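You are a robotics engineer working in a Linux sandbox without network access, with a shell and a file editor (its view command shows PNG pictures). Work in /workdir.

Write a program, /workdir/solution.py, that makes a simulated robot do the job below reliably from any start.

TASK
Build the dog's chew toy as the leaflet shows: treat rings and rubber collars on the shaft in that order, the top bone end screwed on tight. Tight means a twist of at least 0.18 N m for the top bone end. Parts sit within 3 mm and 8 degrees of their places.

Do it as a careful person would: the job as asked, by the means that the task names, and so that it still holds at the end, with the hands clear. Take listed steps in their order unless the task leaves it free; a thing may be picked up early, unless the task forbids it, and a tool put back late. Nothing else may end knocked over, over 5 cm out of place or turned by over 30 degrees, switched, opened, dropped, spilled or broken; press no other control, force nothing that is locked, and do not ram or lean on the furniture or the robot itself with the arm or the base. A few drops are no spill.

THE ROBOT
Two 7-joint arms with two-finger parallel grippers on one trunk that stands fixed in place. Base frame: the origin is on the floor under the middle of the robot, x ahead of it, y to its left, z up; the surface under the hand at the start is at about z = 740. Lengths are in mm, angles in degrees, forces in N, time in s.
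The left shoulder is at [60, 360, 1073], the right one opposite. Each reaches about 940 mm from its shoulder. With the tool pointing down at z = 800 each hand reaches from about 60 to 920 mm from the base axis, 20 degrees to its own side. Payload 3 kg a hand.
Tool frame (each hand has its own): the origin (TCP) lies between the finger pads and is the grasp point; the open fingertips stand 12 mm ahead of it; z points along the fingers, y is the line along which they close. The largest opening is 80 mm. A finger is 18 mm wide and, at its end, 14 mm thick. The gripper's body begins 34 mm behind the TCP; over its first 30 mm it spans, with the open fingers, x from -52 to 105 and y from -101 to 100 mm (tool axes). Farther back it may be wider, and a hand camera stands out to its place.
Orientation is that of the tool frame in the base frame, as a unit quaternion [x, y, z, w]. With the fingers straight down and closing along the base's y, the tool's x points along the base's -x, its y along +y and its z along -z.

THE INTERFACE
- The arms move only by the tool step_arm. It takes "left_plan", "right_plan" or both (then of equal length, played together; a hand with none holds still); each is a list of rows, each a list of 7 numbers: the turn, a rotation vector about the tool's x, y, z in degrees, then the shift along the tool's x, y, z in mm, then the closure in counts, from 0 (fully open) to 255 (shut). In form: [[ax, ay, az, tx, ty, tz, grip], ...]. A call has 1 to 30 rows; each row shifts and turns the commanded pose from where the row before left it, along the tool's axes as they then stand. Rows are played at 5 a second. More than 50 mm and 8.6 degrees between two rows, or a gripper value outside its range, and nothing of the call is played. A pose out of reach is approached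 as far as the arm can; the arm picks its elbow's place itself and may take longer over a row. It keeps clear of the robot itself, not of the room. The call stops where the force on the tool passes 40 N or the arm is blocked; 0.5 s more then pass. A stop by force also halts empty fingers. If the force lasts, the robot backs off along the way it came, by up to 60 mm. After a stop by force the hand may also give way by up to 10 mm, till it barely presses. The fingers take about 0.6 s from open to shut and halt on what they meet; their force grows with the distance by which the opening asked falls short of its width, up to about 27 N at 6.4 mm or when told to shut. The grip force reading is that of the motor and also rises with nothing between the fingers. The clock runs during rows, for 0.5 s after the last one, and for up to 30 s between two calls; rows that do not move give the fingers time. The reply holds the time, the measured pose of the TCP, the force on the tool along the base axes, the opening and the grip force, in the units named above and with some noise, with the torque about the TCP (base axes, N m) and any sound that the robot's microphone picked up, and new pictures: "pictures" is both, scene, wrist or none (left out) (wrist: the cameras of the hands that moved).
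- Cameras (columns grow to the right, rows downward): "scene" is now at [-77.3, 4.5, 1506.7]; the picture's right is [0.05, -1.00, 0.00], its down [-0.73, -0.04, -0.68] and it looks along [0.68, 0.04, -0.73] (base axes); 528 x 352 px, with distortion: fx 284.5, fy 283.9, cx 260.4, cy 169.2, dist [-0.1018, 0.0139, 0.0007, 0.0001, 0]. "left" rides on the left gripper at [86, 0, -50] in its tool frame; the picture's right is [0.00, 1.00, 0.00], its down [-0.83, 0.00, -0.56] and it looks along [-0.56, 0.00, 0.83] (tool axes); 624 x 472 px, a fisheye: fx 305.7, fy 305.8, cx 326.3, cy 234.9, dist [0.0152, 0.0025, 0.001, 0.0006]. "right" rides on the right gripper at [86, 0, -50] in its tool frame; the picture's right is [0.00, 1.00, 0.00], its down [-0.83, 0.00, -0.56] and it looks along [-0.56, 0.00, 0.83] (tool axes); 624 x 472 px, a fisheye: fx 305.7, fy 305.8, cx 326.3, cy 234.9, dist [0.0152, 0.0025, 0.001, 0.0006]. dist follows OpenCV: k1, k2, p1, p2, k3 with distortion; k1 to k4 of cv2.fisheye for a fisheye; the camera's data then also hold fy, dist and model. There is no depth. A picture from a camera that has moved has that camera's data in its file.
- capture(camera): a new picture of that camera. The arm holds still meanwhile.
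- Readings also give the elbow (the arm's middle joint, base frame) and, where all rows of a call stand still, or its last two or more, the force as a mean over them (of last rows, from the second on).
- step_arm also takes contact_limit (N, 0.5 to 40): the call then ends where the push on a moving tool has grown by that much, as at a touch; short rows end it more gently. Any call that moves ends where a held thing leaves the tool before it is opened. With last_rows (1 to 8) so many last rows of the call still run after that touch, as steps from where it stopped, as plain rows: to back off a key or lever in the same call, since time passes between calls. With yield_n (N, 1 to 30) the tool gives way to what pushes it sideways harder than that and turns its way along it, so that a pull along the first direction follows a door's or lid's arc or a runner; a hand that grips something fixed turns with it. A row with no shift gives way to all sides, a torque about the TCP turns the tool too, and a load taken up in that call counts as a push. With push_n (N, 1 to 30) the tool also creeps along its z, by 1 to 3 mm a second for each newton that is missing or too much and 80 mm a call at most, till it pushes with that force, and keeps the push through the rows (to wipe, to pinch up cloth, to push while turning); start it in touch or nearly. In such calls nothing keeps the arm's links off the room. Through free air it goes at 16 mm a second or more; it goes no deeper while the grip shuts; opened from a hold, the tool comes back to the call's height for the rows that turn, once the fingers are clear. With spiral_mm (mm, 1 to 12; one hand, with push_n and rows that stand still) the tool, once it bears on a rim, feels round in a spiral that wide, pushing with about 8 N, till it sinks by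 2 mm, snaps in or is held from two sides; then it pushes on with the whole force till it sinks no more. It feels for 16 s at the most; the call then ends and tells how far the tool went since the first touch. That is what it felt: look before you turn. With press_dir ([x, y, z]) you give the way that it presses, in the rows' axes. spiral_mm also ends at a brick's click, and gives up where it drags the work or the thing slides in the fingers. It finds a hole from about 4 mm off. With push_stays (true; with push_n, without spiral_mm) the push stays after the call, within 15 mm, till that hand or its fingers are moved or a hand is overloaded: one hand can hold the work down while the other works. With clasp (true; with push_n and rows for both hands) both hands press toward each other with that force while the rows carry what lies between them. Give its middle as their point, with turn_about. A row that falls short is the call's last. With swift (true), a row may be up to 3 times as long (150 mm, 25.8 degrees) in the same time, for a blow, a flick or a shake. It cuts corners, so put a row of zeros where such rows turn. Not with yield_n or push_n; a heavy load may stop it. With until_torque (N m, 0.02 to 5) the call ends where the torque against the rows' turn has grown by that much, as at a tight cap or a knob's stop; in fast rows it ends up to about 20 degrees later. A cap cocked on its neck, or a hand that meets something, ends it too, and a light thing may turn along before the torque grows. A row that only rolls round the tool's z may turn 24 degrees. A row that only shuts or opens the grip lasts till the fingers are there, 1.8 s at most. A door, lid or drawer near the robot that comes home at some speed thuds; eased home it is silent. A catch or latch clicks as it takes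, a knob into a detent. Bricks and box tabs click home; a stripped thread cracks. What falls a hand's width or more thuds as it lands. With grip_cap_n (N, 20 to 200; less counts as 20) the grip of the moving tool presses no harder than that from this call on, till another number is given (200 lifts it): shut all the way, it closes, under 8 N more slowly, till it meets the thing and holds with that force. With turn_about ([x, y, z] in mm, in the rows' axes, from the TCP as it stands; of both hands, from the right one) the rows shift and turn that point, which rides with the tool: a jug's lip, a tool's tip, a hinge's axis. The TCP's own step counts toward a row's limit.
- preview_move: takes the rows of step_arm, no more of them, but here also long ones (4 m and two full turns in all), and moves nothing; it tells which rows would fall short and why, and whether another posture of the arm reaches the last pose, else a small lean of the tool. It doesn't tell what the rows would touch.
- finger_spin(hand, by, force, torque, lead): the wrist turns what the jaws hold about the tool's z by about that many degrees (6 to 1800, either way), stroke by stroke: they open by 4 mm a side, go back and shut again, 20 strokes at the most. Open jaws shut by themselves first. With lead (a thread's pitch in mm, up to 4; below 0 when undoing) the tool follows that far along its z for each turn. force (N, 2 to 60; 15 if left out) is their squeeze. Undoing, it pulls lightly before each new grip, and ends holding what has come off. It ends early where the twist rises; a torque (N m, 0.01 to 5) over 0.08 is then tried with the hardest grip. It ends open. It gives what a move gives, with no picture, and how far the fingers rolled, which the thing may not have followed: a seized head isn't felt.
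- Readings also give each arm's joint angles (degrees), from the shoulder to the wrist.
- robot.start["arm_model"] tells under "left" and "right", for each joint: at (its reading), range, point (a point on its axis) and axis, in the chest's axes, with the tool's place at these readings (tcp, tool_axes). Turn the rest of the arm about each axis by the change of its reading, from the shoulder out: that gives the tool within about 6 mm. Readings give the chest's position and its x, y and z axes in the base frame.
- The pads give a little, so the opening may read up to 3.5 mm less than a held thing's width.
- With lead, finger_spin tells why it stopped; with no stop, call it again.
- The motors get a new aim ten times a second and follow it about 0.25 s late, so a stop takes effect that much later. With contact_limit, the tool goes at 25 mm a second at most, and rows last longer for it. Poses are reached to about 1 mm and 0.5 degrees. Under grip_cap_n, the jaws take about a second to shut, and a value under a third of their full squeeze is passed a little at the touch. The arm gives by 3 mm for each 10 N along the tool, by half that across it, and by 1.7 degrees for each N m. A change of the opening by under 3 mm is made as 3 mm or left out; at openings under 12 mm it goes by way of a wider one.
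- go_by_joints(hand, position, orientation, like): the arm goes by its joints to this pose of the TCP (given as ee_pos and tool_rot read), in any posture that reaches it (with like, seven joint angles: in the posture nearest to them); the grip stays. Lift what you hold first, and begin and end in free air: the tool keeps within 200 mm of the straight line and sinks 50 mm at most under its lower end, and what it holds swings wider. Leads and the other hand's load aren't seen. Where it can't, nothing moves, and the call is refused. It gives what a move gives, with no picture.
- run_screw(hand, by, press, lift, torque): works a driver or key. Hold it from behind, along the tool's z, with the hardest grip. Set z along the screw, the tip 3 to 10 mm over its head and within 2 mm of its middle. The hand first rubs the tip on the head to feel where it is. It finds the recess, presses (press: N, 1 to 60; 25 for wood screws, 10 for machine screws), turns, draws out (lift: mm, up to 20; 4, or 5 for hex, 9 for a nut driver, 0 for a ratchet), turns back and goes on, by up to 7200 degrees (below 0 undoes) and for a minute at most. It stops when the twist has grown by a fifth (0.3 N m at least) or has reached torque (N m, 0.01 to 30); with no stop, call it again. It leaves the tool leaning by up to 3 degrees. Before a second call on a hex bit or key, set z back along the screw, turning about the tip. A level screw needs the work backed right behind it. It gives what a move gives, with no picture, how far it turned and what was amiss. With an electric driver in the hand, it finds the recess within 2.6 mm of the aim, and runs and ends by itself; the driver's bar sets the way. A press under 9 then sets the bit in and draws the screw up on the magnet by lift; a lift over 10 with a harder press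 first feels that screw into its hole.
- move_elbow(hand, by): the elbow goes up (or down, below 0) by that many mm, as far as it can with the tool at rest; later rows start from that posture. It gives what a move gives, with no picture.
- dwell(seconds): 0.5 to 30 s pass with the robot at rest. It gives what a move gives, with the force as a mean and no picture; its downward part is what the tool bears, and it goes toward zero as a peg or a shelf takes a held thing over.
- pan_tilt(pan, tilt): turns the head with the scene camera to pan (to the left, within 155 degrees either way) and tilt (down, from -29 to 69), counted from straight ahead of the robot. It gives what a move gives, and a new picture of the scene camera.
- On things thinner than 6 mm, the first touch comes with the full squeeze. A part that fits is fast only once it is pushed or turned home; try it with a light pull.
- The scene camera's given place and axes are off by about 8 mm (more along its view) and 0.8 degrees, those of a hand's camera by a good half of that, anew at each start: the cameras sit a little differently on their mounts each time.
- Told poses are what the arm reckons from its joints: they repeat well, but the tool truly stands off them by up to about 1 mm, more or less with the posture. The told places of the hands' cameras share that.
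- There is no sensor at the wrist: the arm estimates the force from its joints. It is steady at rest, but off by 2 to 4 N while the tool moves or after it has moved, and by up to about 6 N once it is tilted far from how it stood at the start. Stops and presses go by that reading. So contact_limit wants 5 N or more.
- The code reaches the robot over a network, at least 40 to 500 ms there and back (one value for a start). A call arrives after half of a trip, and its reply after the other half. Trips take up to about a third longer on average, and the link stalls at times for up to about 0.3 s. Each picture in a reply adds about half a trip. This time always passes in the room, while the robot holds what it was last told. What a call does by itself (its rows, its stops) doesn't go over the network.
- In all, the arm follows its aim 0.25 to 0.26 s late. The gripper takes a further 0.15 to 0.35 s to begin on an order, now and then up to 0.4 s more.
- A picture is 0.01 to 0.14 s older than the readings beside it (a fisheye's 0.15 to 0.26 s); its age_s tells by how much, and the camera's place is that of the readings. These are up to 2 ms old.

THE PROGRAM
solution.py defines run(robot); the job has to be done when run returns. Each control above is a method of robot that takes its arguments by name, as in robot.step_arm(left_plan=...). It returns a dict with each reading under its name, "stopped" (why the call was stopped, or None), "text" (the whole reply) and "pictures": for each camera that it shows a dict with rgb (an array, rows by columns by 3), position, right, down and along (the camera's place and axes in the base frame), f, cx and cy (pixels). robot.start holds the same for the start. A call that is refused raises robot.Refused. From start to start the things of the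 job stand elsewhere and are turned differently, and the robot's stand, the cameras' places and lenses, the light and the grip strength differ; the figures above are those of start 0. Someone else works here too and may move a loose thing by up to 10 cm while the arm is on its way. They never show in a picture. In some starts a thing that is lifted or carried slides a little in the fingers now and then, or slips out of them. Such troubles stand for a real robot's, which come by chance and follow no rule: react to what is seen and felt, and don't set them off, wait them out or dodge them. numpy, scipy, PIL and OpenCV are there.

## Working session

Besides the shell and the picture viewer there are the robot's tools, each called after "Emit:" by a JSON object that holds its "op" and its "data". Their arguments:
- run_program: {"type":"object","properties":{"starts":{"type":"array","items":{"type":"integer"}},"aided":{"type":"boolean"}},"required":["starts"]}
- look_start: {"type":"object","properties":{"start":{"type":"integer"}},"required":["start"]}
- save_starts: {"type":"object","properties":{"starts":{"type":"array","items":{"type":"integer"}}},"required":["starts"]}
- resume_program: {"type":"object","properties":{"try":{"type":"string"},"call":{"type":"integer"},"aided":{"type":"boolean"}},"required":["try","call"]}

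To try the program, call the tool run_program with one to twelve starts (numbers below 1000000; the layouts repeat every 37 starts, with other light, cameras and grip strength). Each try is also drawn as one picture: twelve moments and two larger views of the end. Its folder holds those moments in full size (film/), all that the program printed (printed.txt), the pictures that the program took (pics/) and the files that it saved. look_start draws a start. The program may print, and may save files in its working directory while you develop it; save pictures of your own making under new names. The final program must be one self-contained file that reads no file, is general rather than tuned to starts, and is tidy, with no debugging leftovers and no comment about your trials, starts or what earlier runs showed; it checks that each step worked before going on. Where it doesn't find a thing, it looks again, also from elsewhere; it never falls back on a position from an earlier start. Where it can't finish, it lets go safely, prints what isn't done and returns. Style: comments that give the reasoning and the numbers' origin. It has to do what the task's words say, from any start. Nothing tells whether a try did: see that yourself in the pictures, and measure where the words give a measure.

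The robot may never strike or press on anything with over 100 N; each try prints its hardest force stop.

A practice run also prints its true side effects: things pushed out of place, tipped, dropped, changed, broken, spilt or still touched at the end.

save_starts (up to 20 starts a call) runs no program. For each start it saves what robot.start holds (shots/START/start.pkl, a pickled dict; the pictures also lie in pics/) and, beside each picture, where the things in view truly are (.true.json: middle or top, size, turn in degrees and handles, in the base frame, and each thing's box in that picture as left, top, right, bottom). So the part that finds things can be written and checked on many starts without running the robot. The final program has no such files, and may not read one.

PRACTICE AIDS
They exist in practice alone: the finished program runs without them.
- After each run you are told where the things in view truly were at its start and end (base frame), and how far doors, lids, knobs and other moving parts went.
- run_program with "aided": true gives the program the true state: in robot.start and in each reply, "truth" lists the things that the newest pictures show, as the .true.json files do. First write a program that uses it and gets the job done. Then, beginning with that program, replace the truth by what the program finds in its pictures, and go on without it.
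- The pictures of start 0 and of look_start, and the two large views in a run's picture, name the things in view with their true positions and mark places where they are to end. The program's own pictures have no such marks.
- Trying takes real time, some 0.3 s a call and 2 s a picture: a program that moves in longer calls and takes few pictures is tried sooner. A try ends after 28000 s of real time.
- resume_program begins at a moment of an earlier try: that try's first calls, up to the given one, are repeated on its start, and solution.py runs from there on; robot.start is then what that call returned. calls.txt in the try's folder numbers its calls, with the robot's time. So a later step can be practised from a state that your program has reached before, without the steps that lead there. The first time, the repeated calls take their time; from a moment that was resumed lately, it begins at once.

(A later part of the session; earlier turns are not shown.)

```bash
cd /workdir; ls; wc -l src/*; cat src/a_head.py
```

```text
cam0.py
col.py
dev.py
e1.py
e2.py
e3.py
e4.py
hold.py
lib0.py
mont.py
pics
runs
shots
show.sh
solution.py
src
start0
t1.py
t2.py
t3.py
t4.py
t5.py
tab.py
tab2.py
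tri.py
v
  170 src/a_head.py
  185 src/b_vision.py
  200 src/c_find.py
  154 src/d_arm.py
  165 src/e_plan.py
  454 src/f_job.py
 1328 total
"""Builds the dog's chew toy.

Lengths are in mm and angles in degrees, in the robot's base frame unless a name says otherwise.
"""
from dataclasses import dataclass
from functools import cache

import cv2
import numpy as np
from scipy.optimize import least_squares
from scipy.spatial.transform import Rotation

# ---------------------------------------------------------------- the kit

TABLE = 740.0                       # given with the robot
BOARD = TABLE + 12.0                # top of the parts board
BOARD_SIZE = np.array([320.0, 640.0])
ORDER = ("rawhide", "blue", "potato", "green", "potato", "purple", "rawhide", "red")

# Shapes, measured in close-ups. Each is a union of upright cylinders with rounded edges:
# (x of the axis, radius, bottom, top, rounding), with the origin in the middle of the underside.
RING = ((0, 25.0, 0, 9, 1.2),)
COLLAR = ((0, 21.0, 0, 15, 4.0),)   # round its nubs
BONE = ((-26, 20.0, 0, 26, 6.8), (26, 20.0, 0, 26, 6.8), (0, 17.0, 0, 26, 4.0))
SHAFT = BONE + ((0, 6.0, 20, 122, 0.3), (0, 5.0, 118, 134, 0.8))
TIP = 134.0                         # height of the shaft's threaded tip
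PITCH = 2.5                         # of that thread


@dataclass(frozen=True)
class Kind:
    name: str
    colour: tuple                   # log(R/G), log(G/B), log(brightness), less the board's
    solids: tuple
    circles: tuple                  # radii of the sharp edges on its upper face
    width: float                    # between the fingers
    squeeze: float = 0.0            # opening asked for to hold it


def ring(name, colour):
    return Kind(name, colour, RING, (6.35,), 50.0)


def collar(name, colour):
    # A full squeeze turns the rubber's hole into an oval that binds on the shaft.
    return Kind(name, colour, COLLAR, (6.4, 17.7), 42.0, 39.0)


CREAM = (0.13, 0.19, 0.93)
KINDS = {
    "rawhide": ring("rawhide ring", (0.21, 0.37, 0.84)),
    "potato": ring("sweet potato ring", (0.61, 0.57, 0.74)),
    "blue": collar("blue collar", (-0.32, -0.45, 0.47)),
    "green": collar("green collar", (-0.49, 0.51, 0.27)),
    "purple": collar("purple collar", (0.39, -0.56, 0.39)),
    "red": collar("red collar", (1.01, 0.10, 0.54)),
    "top": Kind("top bone end", CREAM, BONE, (), 34.0),
    "shaft": Kind("bone shaft", CREAM, SHAFT, (), 10.0),
}

# ---------------------------------------------------------------- geometry

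UP = np.array([0.0, 0.0, 1.0])


def turn(degrees):
    """Rotation matrix of a rotation vector."""
    return Rotation.from_rotvec(degrees, degrees=True).as_matrix()


def turn_of(rot):
    return Rotation.from_matrix(rot).as_rotvec(degrees=True)


def wrap(angle, period=360.0):
    return (angle + period / 2) % period - period / 2


def unit(v):
    return v / np.linalg.norm(v, axis=-1, keepdims=True)


def circle(count):
    a = np.linspace(0, 2 * np.pi, count, endpoint=False)
    return np.stack([np.cos(a), np.sin(a), 0 * a], axis=1)


@dataclass(frozen=True, eq=False)
class Pose:
    pos: np.ndarray
    rot: np.ndarray

    def __matmul__(self, other):
        return Pose(self.out(other.pos), self.rot @ other.rot)

    def inverse(self):
        return Pose(-self.pos @ self.rot, self.rot.T)

    def out(self, points):
        """From this frame into its parent."""
        return np.asarray(points) @ self.rot.T + self.pos

    def into(self, points):
        return (np.asarray(points) - self.pos) @ self.rot

    def shifted(self, by):
        return Pose(self.pos + by, self.rot)

    def at_height(self, z):
        return self.shifted((z - self.pos[2]) * UP)

    def turned(self, degrees, about):
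        """Turned by a rotation vector about a point, both in the parent frame."""
        return Pose(about + turn(degrees) @ (self.pos - about), turn(degrees) @ self.rot)

    @property
    def yaw(self):
        """Taken from the y axis, which stays level when a tool leans."""
        return np.degrees(np.arctan2(-self.rot[0, 1], self.rot[1, 1]))

    @property
    def tilt(self):
        return np.degrees(np.arccos(min(1.0, abs(self.rot[2, 2]))))


def upright(pos, yaw=0.0):
    return Pose(np.array(pos, float), turn(yaw * UP))


def tool_pose(pos, yaw, lean=0.0):
    """Fingers down, the camera looking along yaw; a lean swings the fingertips that way."""
    return Pose(np.array(pos, float), turn(yaw * UP) @ turn([0, 180 - lean, 0]))


def distance_to(solids, points):
    """Signed distance of points from a shape, both in the shape's frame."""
    x, radius, low, high, rounding = np.array(solids, float).T
    p = points[..., None, :]
    side = np.hypot(p[..., 0] - x, p[..., 1]) - radius + rounding
    end = abs(p[..., 2] - (low + high) / 2) - (high - low) / 2 + rounding
    outside = np.hypot(np.maximum(side, 0), np.maximum(end, 0))
    return (outside + np.minimum(np.maximum(side, end), 0) - rounding).min(axis=-1)


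@dataclass(eq=False)
class Thing:
    key: str
    pose: Pose

    @property
    def kind(self):
        return KINDS[self.key]

    @property
    def height(self):
        return self.kind.solids[-1][3]


def hand_boxes(gap):
    """The hand as boxes (low corner, high corner) in the tool frame, measured in pictures."""
    boxes = [((-18, -101, -45), (18, 101, -34)),        # palm
             ((-26, -101, -95), (26, 101, -45)),
             ((-52, -17, -80), (-26, 17, -45)),         # plug
             ((26, -8, -105), (80, 8, -66)),            # the camera's stalk
             ((74, -14, -82), (108, 14, -48))]          # camera
    for side in (1, -1):
        for inner, outer, back, front in ((0, 14, -10, 12), (6, 26, -34, -10)):   # fingertip, knuckle
            y = sorted(side * (gap / 2 + d) for d in (inner, outer))
            boxes.append(((-9, y[0], back), (9, y[1], front)))
    return np.array(boxes, float)
```

```bash
cd /workdir; cat src/b_vision.py
```

```text
# ---------------------------------------------------------------- pictures

class Mount:
    """Where a wrist camera sits: told place in the tool frame, and the error found in it."""

    def __init__(self, place):
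        self.place = place
        self.shift = np.zeros(3)    # mm, tool frame
        self.twist = np.zeros(3)    # degrees, tool frame
        self.white = None           # the board's tone in this camera


class View:
    """A wrist camera's picture."""

    def __init__(self, picture, tool, gap, mount):
        self.rgb = cv2.GaussianBlur(np.asarray(picture["rgb"], np.float32), (0, 0), 0.7)
        self.axes = np.array([picture["right"], picture["down"], picture["along"]]).T
        self.focal = np.array([picture["f"], picture["fy"]])
        self.centre = np.array([picture["cx"], picture["cy"]])
        self.dist = picture["dist"]
        self.tool, self.gap, self.mount = tool, gap, mount

    @property
    def eye(self):
        return Pose(self.tool.out(self.mount.place + self.mount.shift),
                    turn(self.tool.rot @ self.mount.twist) @ self.axes)

    def pixels(self, points):
        q = self.eye.into(points)
        off = np.hypot(q[..., 0], q[..., 1]) + 1e-9
        angle = np.arctan2(off, q[..., 2])
        angle = angle * np.polyval([*self.dist[::-1], 1], angle ** 2)
        return self.centre + self.focal * q[..., :2] * (angle / off)[..., None]

    def colours(self, points):
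        px = self.pixels(points).astype(np.float32)
        rows = px.reshape(len(px), -1, 2)
        return cv2.remap(self.rgb, rows, None, cv2.INTER_LINEAR).reshape(*px.shape[:-1], 3)

    def shows(self, points):
        """Which points lie within the picture's bright circle and are not behind the hand."""
        px = self.pixels(points)
        size = np.array(self.rgb.shape[1::-1])
        seen = ((px > 3) & (px < size - 4)).all(-1) & (np.linalg.norm(px - self.centre, axis=-1) < 305)
        eye = self.mount.place + self.mount.shift
        ray = self.tool.into(points) - eye
        boxes = hand_boxes(self.gap)
        for low, high in (boxes[0], *boxes[5:]):
            a, b = (low - 2 - eye) / ray, (high + 2 - eye) / ray
            enters, leaves = np.minimum(a, b).max(-1), np.maximum(a, b).min(-1)
            seen &= (enters > leaves) | (enters > 1) | (leaves < 0)
        return seen


# ---------------------------------------------------------------- fitting shapes to edges

def outline(kind, eye):
    """Points of a shape that show as edges from this eye, and the direction across each edge."""
    points, normals = [], []

    def add_rim(x, radius, z, rounding, end):
        out = circle(int(24 + 1.6 * radius))
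        core = (radius - rounding) * out + [x, 0, z - end * rounding]
        sideways, upward = ((eye - core) * out).sum(1), (eye - core)[:, 2]
        graze = np.arccos(np.minimum(rounding / np.hypot(sideways, upward), 1))
        for way in (1, -1):
            # The line of sight grazes the rounding where its normal has this elevation.
            rise = np.arctan2(upward, sideways) + way * graze
            normal = np.cos(rise)[:, None] * out + np.sin(rise)[:, None] * UP
            keep = (np.cos(rise) > 0) & (end * np.sin(rise) >= 0)
            points.append((core + rounding * normal)[keep])
            normals.append(normal[keep])

    for radius in kind.circles:
        add_rim(0, radius, kind.solids[0][3], 0, 0)
    for x, radius, low, high, rounding in kind.solids if kind.solids is not COLLAR else ():
        add_rim(x, radius, high, rounding, 1)
        add_rim(x, radius, low, rounding, -1)
        heights = np.arange(low + rounding + 1, high - rounding, 2.5)[:, None]
        span = np.hypot(eye[0] - x, eye[1])
        for way in (1, -1) if span > radius else ():
            a = np.arctan2(eye[1], eye[0] - x) + way * np.arccos(radius / span)
            normal = np.array([np.cos(a), np.sin(a), 0])
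            points.append(radius * normal + [x, 0, 0] + heights * UP)
            normals.append(normal + 0 * heights)
    return np.concatenate(points), np.concatenate(normals)


STEPS = np.geomspace(1.5, 220, 26)[:, None]       # along a line of sight


def in_sight(points, view, others):
    """Which points none of the other things hides."""
    line = points[:, None] + unit(view.eye.pos - points)[:, None] * STEPS
    seen = np.ones(len(points), bool)
    for other in others if len(points) else ():
        if np.linalg.norm(other.pose.pos - points[0]) < 250:
            seen &= distance_to(other.kind.solids, other.pose.into(line)).min(axis=1) > -0.2
    return seen


def visible_outline(thing, view, others=()):
    """The outline in the base frame, without what is hidden or lies on the thing's own colour."""
    eye = thing.pose.into(view.eye.pos)
    points, normals = outline(thing.kind, eye)
    if not thing.kind.circles:
        line = (points + 0.8 * normals)[:, None] + unit(eye - points)[:, None] * np.r_[STEPS, -STEPS]
        outer = distance_to(thing.kind.solids, line).min(axis=1) > 0
        points, normals = points[outer], normals[outer]
    points, normals = thing.pose.out(points), normals @ thing.pose.rot.T
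    keep = view.shows(points)
    keep[keep] = in_sight(points[keep], view, [o for o in others if o is not thing])
    return points[keep], normals[keep]


class Edges:
    """The picture's contrast along short lines across a thing's outline."""
    STEP = 0.5      # px

    def __init__(self, thing, view, reach, others=()):
        self.points, self.normals = visible_outline(thing, view, others)
        self.scale = view.focal[0] / np.linalg.norm(self.points - view.eye.pos, axis=1)   # px per mm
        count = int(reach / self.STEP)
        self.offsets = np.arange(-count, count + 1) * self.STEP
        self.contrast = np.zeros((len(self.points), len(self.offsets)))
        if len(self.points):
            along = np.arange(-count - 1, count + 2)[:, None] * self.STEP
            line = self.points[:, None] + along * (self.normals / self.scale[:, None])[:, None]
            tangent = unit(np.cross(self.normals, self.points - view.eye.pos)) / self.scale[:, None]
            rgb = sum(view.colours(line + k * tangent[:, None]) for k in (-1, 0, 1)) / 3
            self.contrast = np.linalg.norm(rgb[:, 2:] - rgb[:, :-2], axis=-1)

    def strongest(self):
        """Offset in px of the best edge on each line, near ones preferred, and a weight for it."""
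        c = self.contrast
        peaks = (c[:, 1:-1] >= c[:, :-2]) & (c[:, 1:-1] >= c[:, 2:])
        near = np.exp(-0.5 * (self.offsets[1:-1] / (0.6 * self.offsets[-1])) ** 2)
        k = np.argmax(peaks * c[:, 1:-1] * near, axis=1) + 1
        rows = np.arange(len(c))
        before, peak, after = c[rows, k - 1], c[rows, k], c[rows, k + 1]
        fine = 0.5 * (after - before) / np.maximum(2 * peak - before - after, 1e-3)
        weight = peaks[rows, k - 1] * peak ** 2 / (peak ** 2 + 8 ** 2)    # grain is about 3 levels
        return self.offsets[k] + np.clip(fine, -0.5, 0.5) * self.STEP, weight


def fit(things, views, slack, others=(), reaches=(6, 4, 3, 2.5, 2.5), mounts=()):
    """Moves the things, and the mounts that are listed, till the outlines lie on the edges.

    slack is how far each thing may be off: mm along and degrees about the base axes, as standard
    deviations. Returns for each thing the share of its outline that lies on an edge.
    """
    sigma = np.concatenate([np.broadcast_to(slack, (len(things), 6)).ravel(),
                            np.tile([6, 6, 6, 0.6, 0.6, 0.6], len(mounts))])
    moved = np.zeros(len(sigma))
    for reach in reaches:
        normal, right = np.diag(sigma ** -2.0), -moved / sigma ** 2
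        hits = np.zeros((len(things), 2))
        for i, thing in enumerate(things):
            for view in views:
                edges = Edges(thing, view, reach, [*things, *others])
                if len(edges.points) < 8:
                    continue
                offset, weight = edges.strongest()
                hits[i] += (weight * (abs(offset) < 1.2)).sum(), len(weight)
                n = edges.normals * edges.scale[:, None]
                slope = np.zeros((len(n), len(sigma)))
                slope[:, 6 * i:6 * i + 6] = np.c_[n, np.radians(np.cross(edges.points - thing.pose.pos, n))]
                if view.mount in mounts:
                    k = 6 * (len(things) + mounts.index(view.mount))
                    swing = np.radians(np.cross(edges.points - view.eye.pos, n))
                    slope[:, k:k + 6] = -np.c_[n @ view.tool.rot, swing @ view.tool.rot]
                weight = weight / (1 + (offset / (0.3 * reach)) ** 2)      # stray edges count little
                normal += slope.T @ (weight[:, None] * slope)
                right += slope.T @ (weight * offset)
        step = np.linalg.solve(normal, right)
        moved += step
        step = step.reshape(-1, 6)
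        for thing, d in zip(things, step):
            thing.pose = Pose(thing.pose.pos + d[:3], turn(d[3:]) @ thing.pose.rot)
        for mount, d in zip(mounts, step[len(things):]):
            mount.shift, mount.twist = mount.shift + d[:3], mount.twist + d[3:]
    return hits[:, 0] / np.maximum(hits[:, 1], 1)
```

```bash
cd /workdir; cat src/c_find.py
```

```text
# ---------------------------------------------------------------- finding things

CELL = 2.0      # mm per pixel of the plan views below, which span all that the arms reach
PLAN = np.stack(np.meshgrid(np.arange(300, 1000, CELL), np.arange(-640, 640, CELL), [0.0],
                            indexing="ij"), axis=-1)[:, :, 0]


def tones(rgb):
    """Colour as log(R/G), log(G/B) and log(brightness): light and colour cast only shift these."""
    log = np.log(np.asarray(rgb) + 10.0)
    return np.stack([log[..., 0] - log[..., 1], log[..., 1] - log[..., 2], log.max(-1)], axis=-1)


def likeness(tone, colour):
    """0 to 1. Strong colours vary more with shade and gloss than pale ones."""
    spread = 0.06 + 0.17 * np.hypot(*colour[:2])
    return np.exp(-0.5 * (((tone - colour) / [spread, spread, 0.35]) ** 2).sum(-1))


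def plan_view(view, z):
    """The picture's tones laid onto the level plane at z, and where the picture shows it."""
    points = PLAN + z * UP
    return tones(view.colours(points)).astype(np.float32), view.shows(points)


def find_board(views):
    """The slate is the one large grey area on the wooden table. Its tone is the cameras' white."""
    votes = np.zeros(PLAN.shape[:2])
    samples = {view.mount: [] for view in views}
    for view in views:
        tone, seen = plan_view(view, BOARD)
        grey = seen & (abs(tone[..., 0] + 0.04) < 0.13) & (abs(tone[..., 1]) < 0.17) & (tone[..., 2] < 4.9)
        votes += 2.0 * grey - seen
        samples[view.mount].append((tone, grey))
    mask = cv2.morphologyEx((votes > 0).astype(np.uint8), cv2.MORPH_OPEN, np.ones((9, 9)))
    count, labels, stats, _ = cv2.connectedComponentsWithStats(mask)
    if count < 2:
        return None
    mask = labels == 1 + np.argmax(stats[1:, cv2.CC_STAT_AREA])
    middle, size, angle = cv2.minAreaRect(PLAN[mask][:, :2].astype(np.float32))
    if abs(np.sort(size) - BOARD_SIZE).max() > 45:
        return None
    for mount, seen in samples.items():
        mount.white = np.median(np.concatenate([tone[grey & mask] for tone, grey in seen]), axis=0)
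    return upright([*middle, BOARD], wrap(angle, 90))


def margin_on(board, points):
    """How far points lie inside the board's rim."""
    return (BOARD_SIZE / 2 - abs(board.into(points)[..., :2])).min(-1)


def stencils(kind):
    """Filters that answer 1 on the kind's plan shape in its own colour and 0 on an even area."""
    span = np.arange(-64, 65, CELL)
    grid = np.stack(np.meshgrid(span, span, [13.0], indexing="ij"), axis=-1)[:, :, 0]
    if kind.circles:
        r = np.hypot(grid[..., 0], grid[..., 1])
        face, hole = (r > 8) & (r < kind.width / 2 - 4), r < 4.5
        around = (r > kind.width / 2 + 3) & (r < kind.width / 2 + 9)
        return {0: face / face.sum() - 0.4 * hole / hole.sum() - 0.6 * around / around.sum()}
    result = {}
    for yaw in range(0, 180, 10):
        d = distance_to(BONE, upright([0, 0, 0], yaw).into(grid))
        face, around = d < -3, (d > 7) & (d < 17)
        result[yaw] = face / face.sum() - around / around.sum()
    return result


def candidates(key, plans, allowed):
    """Likely places (x, y, yaw) of a kind, best first, from plan views made at its height."""
    kind = KINDS[key]
    filters = stencils(kind)
    total, count = np.zeros((len(filters), *allowed.shape), np.float32), 0.5
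    for tone, seen in plans:
        like = (likeness(tone, kind.colour) * seen).astype(np.float32)
        clear = cv2.erode(seen.astype(np.uint8), np.ones((13, 13)))
        count = count + clear
        for layer, stencil in zip(total, filters.values()):
            # The views may disagree by a few mm, so each lends its best answer nearby.
            answer = np.maximum(cv2.filter2D(like, -1, stencil.astype(np.float32)), 0)
            layer += clear * (answer + cv2.dilate(answer, np.ones((5, 5)))) / 2
    score = total.max(axis=0) / count * allowed
    found = []
    while score.max() > 0.07 and len(found) < 5:
        i, j = np.unravel_index(score.argmax(), score.shape)
        found.append((*PLAN[i, j, :2], list(filters)[total[:, i, j].argmax()], score[i, j]))
        score[np.linalg.norm(PLAN - PLAN[i, j], axis=-1) < (30 if kind.circles else 45)] = 0
    return found


def align_cameras(views, mounts):
    """A first correction of the mounts: each collar has to be at one place in all pictures."""
    keys = [key for key, kind in KINDS.items() if kind.solids is COLLAR]
    z = BOARD + COLLAR[0][3]
    places, sightings = np.zeros((len(keys), 2)), []
    for view in views:
        tone, seen = plan_view(view, z)
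        for k, key in enumerate(keys):
            for x, y, _, score in candidates(key, [(tone - view.mount.white, seen)], seen)[:1]:
                if score > 0.25:
                    places[k] = x, y
                    sightings.append((k, view, view.pixels(np.array([x, y, z]))))

    def misfit(v):
        errors = v[places.size:].reshape(-1, 6)
        for mount, e in zip(mounts, errors):
            mount.shift, mount.twist = 5 * e[:3], 0.4 * e[3:]       # about as far off as told
        off = [view.pixels(np.array([*v[2 * k:2 * k + 2], z])) - px for k, view, px in sightings]
        return np.concatenate([np.ravel(off) / 1.5, 0.5 * errors.ravel()])

    misfit(least_squares(misfit, np.r_[places.ravel(), np.zeros(6 * len(mounts))], loss="soft_l1").x)


# How far a pose may give in a fit: x, y, z and the turns about them.
LYING = np.array([6, 6, 0.02, 0.01, 0.01, 10])
TILTED = np.array([6, 6, 2, 6, 6, 10])


def resting_poses(x, y, yaw, board):
    """The ways that a thing seen at x, y can lie: on the board, on the table, or across the rim."""
    margin = margin_on(board, [x, y, BOARD])
    if margin > -8:
        yield upright([x, y, BOARD], yaw), LYING
    if margin < -15:
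        yield upright([x, y, TABLE], yaw), LYING
    if -35 < margin < 12:
        local = board.into([x, y, BOARD])[:2]
        axis = np.argmin(BOARD_SIZE / 2 - abs(local))
        outward = board.rot[:, axis] * np.sign(local[axis])
        for tilt in (18, 30):
            pose = upright([x, y, BOARD - 2], yaw)
            yield pose.turned(tilt * np.cross(UP, outward), pose.pos + 10 * UP), TILTED


def colour_match(thing, views, others=()):
    """How much the thing's upper face has its kind's colour, in the view that shows it best."""
    radius, height = (13, thing.height) if thing.kind.circles else (32, BONE[0][3])
    spots = radius * circle(16) + height * UP
    spots = thing.pose.out(spots[distance_to(thing.kind.solids, spots) < 0.3])
    best = 0.0
    for view in views:
        seen = spots[view.shows(spots) & in_sight(spots, view, [o for o in others if o is not thing])]
        if len(seen):
            tone = np.median(tones(view.colours(seen)), axis=0) - view.mount.white
            best = max(best, likeness(np.r_[tone[:2], thing.kind.colour[2]], thing.kind.colour))
    return best


def find_loose(key, count, views, plans, board, taken):
    """Up to count things of a kind that lie about, away from those that are taken."""
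    allowed = board.into(PLAN)[..., 0] < BOARD_SIZE[0] / 2 + 45       # the leaflet stands behind
    found = []
    for x, y, yaw, score in candidates(key, plans, allowed)[:count + 2]:
        if any(np.hypot(*(t.pose.pos[:2] - (x, y))) < 30 for t in taken):
            continue
        tries = []
        for pose, slack in resting_poses(x, y, yaw, board):
            thing = Thing(key, pose)
            quality = fit([thing], views, slack, taken, reaches=(10, 7, 5, 3, 2.5, 2.5))[0]
            if slack is LYING or thing.pose.tilt > 8:
                tries.append((quality + 0.03 * (slack is LYING), thing))
        if tries:
            quality, thing = max(tries, key=lambda t: t[0])
            if quality > 0.45 and colour_match(thing, views, taken) > 0.15:
                found.append((quality + score, thing))
    return [thing for _, thing in sorted(found, key=lambda t: -t[0])[:count]]


def stack_on(shaft, count):
    """The first parts of the order as they sit on the shaft."""
    parts, z = [], BONE[0][3]
    for key in ORDER[:count]:
        parts.append(Thing(key, shaft.pose @ upright(z * UP)))
        z += parts[-1].height
    return parts


def find_shaft(count, views, board):
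    """The shaft with count parts on it: found by its bone end if bare, else by the uppermost part."""
    bare = Thing("shaft", upright([0, 0, BOARD]))
    mark = stack_on(bare, count)[-1] if count else bare
    z = mark.pose.pos[2] + (mark.height if count else 13)
    plans = [(tone - view.mount.white, seen) for view in views for tone, seen in [plan_view(view, z)]]
    best, found = 0.5, None
    for x, y, yaw, _ in candidates(mark.key, plans, margin_on(board, PLAN) > -120)[:3]:
        floor = BOARD if margin_on(board, [x, y, BOARD]) > -5 else TABLE
        for yaw in range(0, 180, 20) if count else (yaw,):
            shaft = Thing("shaft", upright([x, y, floor], yaw))
            for reaches in ((10, 7, 5), (3, 2.5, 2.5)):
                quality = fit([shaft], views, LYING, stack_on(shaft, count), reaches)[0]
            tip = shaft.pose.out([(TIP - 2) * UP])
            cream = [likeness(tones(view.colours(tip)) - view.mount.white, CREAM)[0]
                     for view in views if view.shows(tip)[0]]
            quality += 0.3 * np.mean(cream or [0]) - 0.1
            if quality > best:
                best, found = quality, shaft
    return found
```

```bash
cd /workdir; cat src/d_arm.py src/e_plan.py
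```

```text
# ---------------------------------------------------------------- the arms

TRAVEL = BOARD + TIP + 60       # at this height a hand and its load pass over the toy


class Setback(Exception):
    """A step went wrong in a way that a new look and another go may mend."""


class Link:
    """The robot and its latest readings."""

    def __init__(self, robot):
        self.robot, self.readings = robot, robot.start

    def step(self, **arguments):
        self.readings = self.robot.step_arm(**arguments)
        return self.readings["stopped"]


class Arm:
    def __init__(self, link, name):
        self.link, self.name = link, name
        self.side = 1 if name == "left" else -1
        model = link.readings["arm_model"][name]
        self.shoulder = np.add(link.readings["chest position"], model["point"][0])
        self.mount = Mount(self.pose.into(link.readings["pictures"][name]["position"]))
        self.home = tool_pose([420, 500 * self.side, 1030], 0)      # out of the other arm's way
        self.opening = self.gap
        self.load = None        # the thing in the hand
        self.hold = None        # and its pose in the tool frame
        self.refused = set()    # grips, with their things, that the joints turned out not to allow

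    def reading(self, name):
        return self.link.readings[f"{self.name}_{name}"]

    @property
    def pose(self):
        return Pose(np.array(self.reading("ee_pos")), Rotation.from_quat(self.reading("tool_rot")).as_matrix())

    @property
    def gap(self):
        return self.reading("finger_gap")

    def look(self):
        picture = self.link.robot.capture(camera=self.name)["pictures"][self.name]
        return View(picture, self.pose, self.gap, self.mount)

    # The arm's build, from arm_model: the last joint sits 207 mm behind the TCP and 88 mm beside
    # the wrist, and the wrist gets 719 mm from the shoulder.

    def wrist(self, tool):
        joint = tool.out([0, 0, -207])
        inward = tool.into(self.shoulder) * [1, 1, 0]
        return joint + 88 * tool.rot @ unit(inward)

    def reaches(self, tool):
        return np.linalg.norm(self.wrist(tool) - self.shoulder) < 709 and abs(self.winding(tool)) < 150

    def bearing(self, point):
        return np.degrees(np.arctan2(point[1] - self.shoulder[1], point[0] - self.shoulder[0]))

    def winding(self, tool):
        """The hand's yaw from the middle of the last joint's range, which runs 164 degrees each way."""
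        return wrap(tool.yaw - self.bearing(tool.pos) + 45 * self.side)

    def path(self, start, goal, step):
        """Poses along a straight line; the hand turns the way round that its last joint allows."""
        spin = (self.winding(goal) - self.winding(start)) + (self.bearing(goal.pos) - self.bearing(start.pos))
        rest = turn_of(start.rot.T @ turn(-spin * UP) @ goal.rot)
        count = int(max(np.linalg.norm(goal.pos - start.pos) / step,
                        (abs(spin) + np.linalg.norm(rest)) / (step / 5))) + 1
        return [Pose(start.pos + t * (goal.pos - start.pos), turn(t * spin * UP) @ start.rot @ turn(t * rest))
                for t in np.arange(1, count + 1) / count]

    def rows(self, poses):
        grip = float(np.clip(255 * (1 - self.opening / 80), 0, 255))
        steps = [a.inverse() @ b for a, b in zip([self.pose, *poses], poses)]
        return [[*turn_of(s.rot).tolist(), *s.pos.tolist(), grip] for s in steps]

    def play(self, poses, **options):
        """Runs through the poses and lets the arm settle. Returns why it was stopped, or None."""
        rows = self.rows([*poses, poses[-1]])
        for k in range(0, len(rows), 30):
            stopped = self.link.step(**{f"{self.name}_plan": rows[k:k + 30]}, **options)
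            if self.load and not self.holds():
                name, self.load = self.load.kind.name, None
                raise Setback(f"the {name} is no longer between the fingers")
            if stopped:
                return stopped
        return None

    def holds(self):
        return self.gap > max(self.load.kind.squeeze, 0.5 * self.load.kind.width) - 1

    def feel_to(self, goal, step=4, limit=6):
        """A slow move that ends at a touch. Returns whether it did."""
        return bool(self.play(self.path(self.pose, goal, step), contact_limit=limit))

    def go(self, goal, tolerance=2.5, step=40):
        """Rows count from the commanded pose, which the arm may miss, so the rest is made up."""
        for _ in range(4):
            stopped = self.play(self.path(self.pose, goal, step))
            if stopped:
                raise Setback(f"the {self.name} arm was stopped: {stopped}")
            miss = goal.inverse() @ self.pose
            if np.linalg.norm(miss.pos) < tolerance and np.linalg.norm(turn_of(miss.rot)) < 1:
                return
        if np.linalg.norm(miss.pos) > tolerance + 3:
            raise Setback(f"the {self.name} arm falls short of its goal")

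    def waypoints(self, goal):
        """Straight up, across over everything, straight down."""
        ends = [pose.at_height(max(pose.pos[2], TRAVEL)) for pose in (self.pose, goal)]
        return ends[self.pose.pos[2] > TRAVEL - 4:] + [goal][goal.pos[2] >= TRAVEL:]

    def travel(self, goal):
        for pose in self.waypoints(goal):
            self.go(pose)

    def can_travel(self, goal):
        stops = [self.pose, *self.waypoints(goal)]
        poses = [pose for a, b in zip(stops, stops[1:]) for pose in self.path(a, b, 200)]
        reply = self.link.robot.preview_move(**{f"{self.name}_plan": self.rows(poses)})
        return f"{self.name} hand would fall short" not in reply

    def park(self):
        if np.linalg.norm(self.pose.pos - self.home.pos) > 20:
            self.travel(self.home)

    def sink_to(self, goal):
        """Comes down on a pose exactly. The joints stick at small steps from rest, but keep one
        offset while they move one way, so the last millimetres go in stages that each correct it."""
        for above in (9, 6, 3, 0):
            stopped = self.play(self.path(self.pose, goal.shifted(above * UP), 15))
            if stopped:
                raise Setback(f"the {self.name} arm was stopped: {stopped}")

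    def set_fingers(self, opening):
        self.opening = opening
        self.link.step(**{f"{self.name}_plan": self.rows([self.pose] * 5)})

    def release(self):
        width, self.load = self.load.kind.width, None
        self.set_fingers(width + 16)

    def placing(self, pos, yaw_by=0.0):
        """The tool pose that has the load's underside level and at pos."""
        load = self.pose @ self.hold
        level = np.cross(load.rot[:, 2], UP)
        level *= load.tilt / max(np.linalg.norm(level), 1e-9)
        return self.pose.turned(level, load.pos).turned(yaw_by * UP, load.pos).shifted(pos - load.pos)


# ---------------------------------------------------------------- planning

@cache
def hand_points(gap):
    """Points all over the hand's surface, closer together than the shaft is thick."""
    points = []
    for low, high in hand_boxes(gap):
        axes = [np.linspace(a, b, int((b - a) / 9) + 2) for a, b in zip(low, high)]
        grid = np.stack(np.meshgrid(*axes), axis=-1).reshape(-1, 3)
        points.append(grid[(np.isclose(grid, low) | np.isclose(grid, high)).any(axis=1)])
    return np.concatenate(points)


def clearance(arm, tool, gap, things, board):
    """The room left round the hand, the wrist and the forearm.

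    Hands come straight down, so where the lowest pose is clear the way to it is clear too.
    """
    hand = tool.out(hand_points(gap))
    if (hand[:, 2] < np.where(margin_on(board, hand) > -3, BOARD, TABLE) + 0.5).any():
        return 0.0
    wrist = arm.wrist(tool)
    forearm = unit(arm.shoulder - wrist)
    across = unit(np.cross(tool.rot[:, 2], forearm))
    balls = np.array([*(tool.out([0, 0, -z]) for z in (145, 175, 210, 245)),
                      *(wrist + a * forearm + b * across for a in (0, 50, 100, 160) for b in (-70, 0, 70))])
    points = np.r_[hand, balls]
    radii = np.r_[np.zeros(len(hand)), np.full(len(balls), 50.0)]
    # The leaflet and its twin stand 20 mm or more behind the board and lean back by 22 degrees.
    wall = BOARD_SIZE[0] / 2 + 20 + np.minimum(0.4 * (points[:, 2] - TABLE), 70)
    least = (wall - board.into(points)[:, 0] - radii).min()
    for thing in things:
        top = thing.pose.pos[2] + thing.height
        near = (points[:, 2] - radii < top + 30) & (np.hypot(*(points - thing.pose.pos)[:, :2].T) - radii < 80)
        if near.any():
            room = (distance_to(thing.kind.solids, thing.pose.into(points[near])) - radii[near]).min()
            least = min(least, room - 5 * (top > BOARD + 30))       # a touch would topple the toy
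    return least


@dataclass(frozen=True, eq=False)
class Grip:
    pose: Pose          # of the tool, in the thing's frame
    gap: float          # on the way in; 0 for shut fingertips pressed on top of the thing
    cost: float         # 0 for a square grip, along the thing's axis


@cache
def grips(key):
    """Ways to take hold of a kind. Leaning ones reach farther and get past the shaft."""
    kind, found = KINDS[key], []
    gap = kind.width + 14
    # The fingertips, 12 mm ahead of the TCP, stay 1.5 mm over whatever is under the gripped piece.
    floor, height, yaws, rolls = 0, 13.5, range(0, 360, 10), (0,)
    if key == "top":        # across the waist, and high enough to clear the collar under it later
        height, yaws, rolls = 18.5, (0, 180), (0, -5, 5, -10, 10)
    if key == "shaft":      # by its thread, which stands out even from the full stack
        floor = TIP - 11
    for lean in (0, 10, 16, 22, 28, 33, -10, -18, -26, -34):
        for roll in rolls:
            tilt = tool_pose([0, 0, 0], 0, lean) @ Pose(np.zeros(3), turn([roll, 0, 0]))
            tips = hand_points(gap)[hand_points(gap)[:, 2] > 0]
            z = max(height, floor + 1.5 - tilt.out(tips)[:, 2].min())
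            cost = 30 * bool(lean or roll) + abs(lean) + 3 * abs(roll) + 10 * (lean < 0)
            found += [Grip(upright(z * UP, yaw) @ tilt, gap, cost) for yaw in yaws]
    for lean in (0, 10, 16, 22, 28) if key != "shaft" else ():
        tilt = tool_pose([0, 0, 0], 0, lean)
        press = tilt.shifted(-tilt.out([9 * bool(lean), 0, 12]))
        found += [Grip(upright(kind.solids[0][3] * UP, yaw) @ press, 0, 55 + lean) for yaw in range(0, 360, 20)]
    return found


def best_grip(arm, thing, others, board, limit=150, presses=False):
    """The cheapest clear grip within the arm's reach and under the limit, as (cost, grip), or None."""
    options = []
    for grip in grips(thing.key):
        if grip.cost < limit and (grip.gap or presses and thing.pose.tilt < 5) and (thing, grip) not in arm.refused:
            tool = thing.pose @ grip.pose
            if arm.reaches(tool):
                options.append((grip.cost + 0.03 * abs(wrap(tool.yaw - arm.bearing(tool.pos))), grip, tool))
    best = None
    for cost, grip, tool in sorted(options, key=lambda option: option[0]):
        if cost >= limit:
            break
        room = clearance(arm, tool, grip.gap, others, board)
        cost += 1.5 * max(0, 12 - room) + 10 * max(0, 5 - room)
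        if room > 2 and cost < limit:
            limit, best = cost, (cost, grip)
    return best


def easy_to_take(thing, takers, others, board):
    """Whether a taker can grip the thing squarely, even if it ends up a little farther off."""
    return any(best_grip(arm, Thing(thing.key, thing.pose.shifted(12 * unit(thing.pose.pos - arm.shoulder) * [1, 1, 0])),
                         others, board, limit=8) for arm in takers)


def free_spot(arm, thing, grip, takers, others, board):
    """A pose on the board in which the arm can set a thing down for a taker, or None."""
    spots = board.out([[x, y, 0] for x in range(-115, 100, 20) for y in range(-270, 271, 20)])

    def cost(spot):
        crowding = sum(max(0, (150 if t.key == "shaft" else 90) - np.hypot(*(t.pose.pos - spot)[:2])) for t in others)
        return 6 * crowding + np.linalg.norm(spot - thing.pose.pos)

    leaning_back = grip.pose.rot[2, 0] > 0.05
    for spot in sorted(spots, key=cost):
        if any(distance_to(t.kind.solids, t.pose.into(spot + 8 * UP)) < (60 if thing.key == "top" else 40) for t in others):
            continue
        for aside in (0, 30, -30, 60, -60, 90, -90):
            placed = Thing(thing.key, upright(spot, arm.bearing(spot) + aside + 180 * leaning_back - grip.pose.yaw))
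            tool = placed.pose @ grip.pose
            if arm.reaches(tool.shifted(10 * unit(spot - arm.shoulder))) and clearance(arm, tool, grip.gap, others, board) > 10:
                if easy_to_take(placed, takers, others, board):
                    return placed.pose
                break
    return None


def slides(arm, thing, grip, others, board):
    """The thing at each place, nearest first, to which the arm can slide it in a straight line."""
    rim = thing.pose.out(np.concatenate([radius * circle(16) + [x, 0, 8] for x, radius, *_ in thing.kind.solids[:3]]))
    ways = circle(16)
    for distance in range(15, 181, 15):
        still_open = []
        for way in ways:
            moved = Thing(thing.key, thing.pose.shifted(distance * way))
            tool = moved.pose @ grip.pose
            if (arm.reaches(tool) and margin_on(board, moved.pose.pos) > min(40, margin_on(board, thing.pose.pos))
                    and all(distance_to(t.kind.solids, t.pose.into(rim + distance * way)).min() > 6 for t in others)
                    and clearance(arm, tool, grip.gap, others, board) > 2):
                still_open.append(way)
                yield moved
        ways = still_open


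def drag_goal(arm, thing, grip, arms, others, board):
    """The nearest place to drag a thing to from which it can be gripped, squarely if possible,
    even if it ends up 10 mm off."""
    places = list(slides(arm, thing, grip, others, board))
    for limit in (8, 55):
        for moved in places:
            if all(any(best_grip(a, Thing(thing.key, moved.pose.shifted(off)), others, board, limit) for a in arms)
                   for off in 10 * circle(4)):
                return moved
    return None


def station(arm, shaft, board):
    """The hand's pose over the shaft, or None if out of reach. The camera should see both lobes
    of the bone end, and the dark board behind the tip."""
    options = []
    for aside in range(-90, 91, 10):
        yaw = arm.bearing(shaft.pose.pos) + aside
        behind = upright(shaft.pose.pos, yaw).out([125, 0, 0])
        cost = (0.1 * abs(aside) + 10 * np.cos(np.radians(yaw - shaft.pose.yaw)) ** 2
                + 0.5 * np.clip(20 - margin_on(board, behind), 0, 60))
        options.append((cost, yaw))
    for _, yaw in sorted(options):
        low = tool_pose(shaft.pose.out((TIP - 30) * UP), yaw)
        if arm.reaches(low) and arm.reaches(low.shifted(155 * UP)) and clearance(arm, low, 66, [], board) > 3:
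            return low.shifted(90 * UP)
    return None
```

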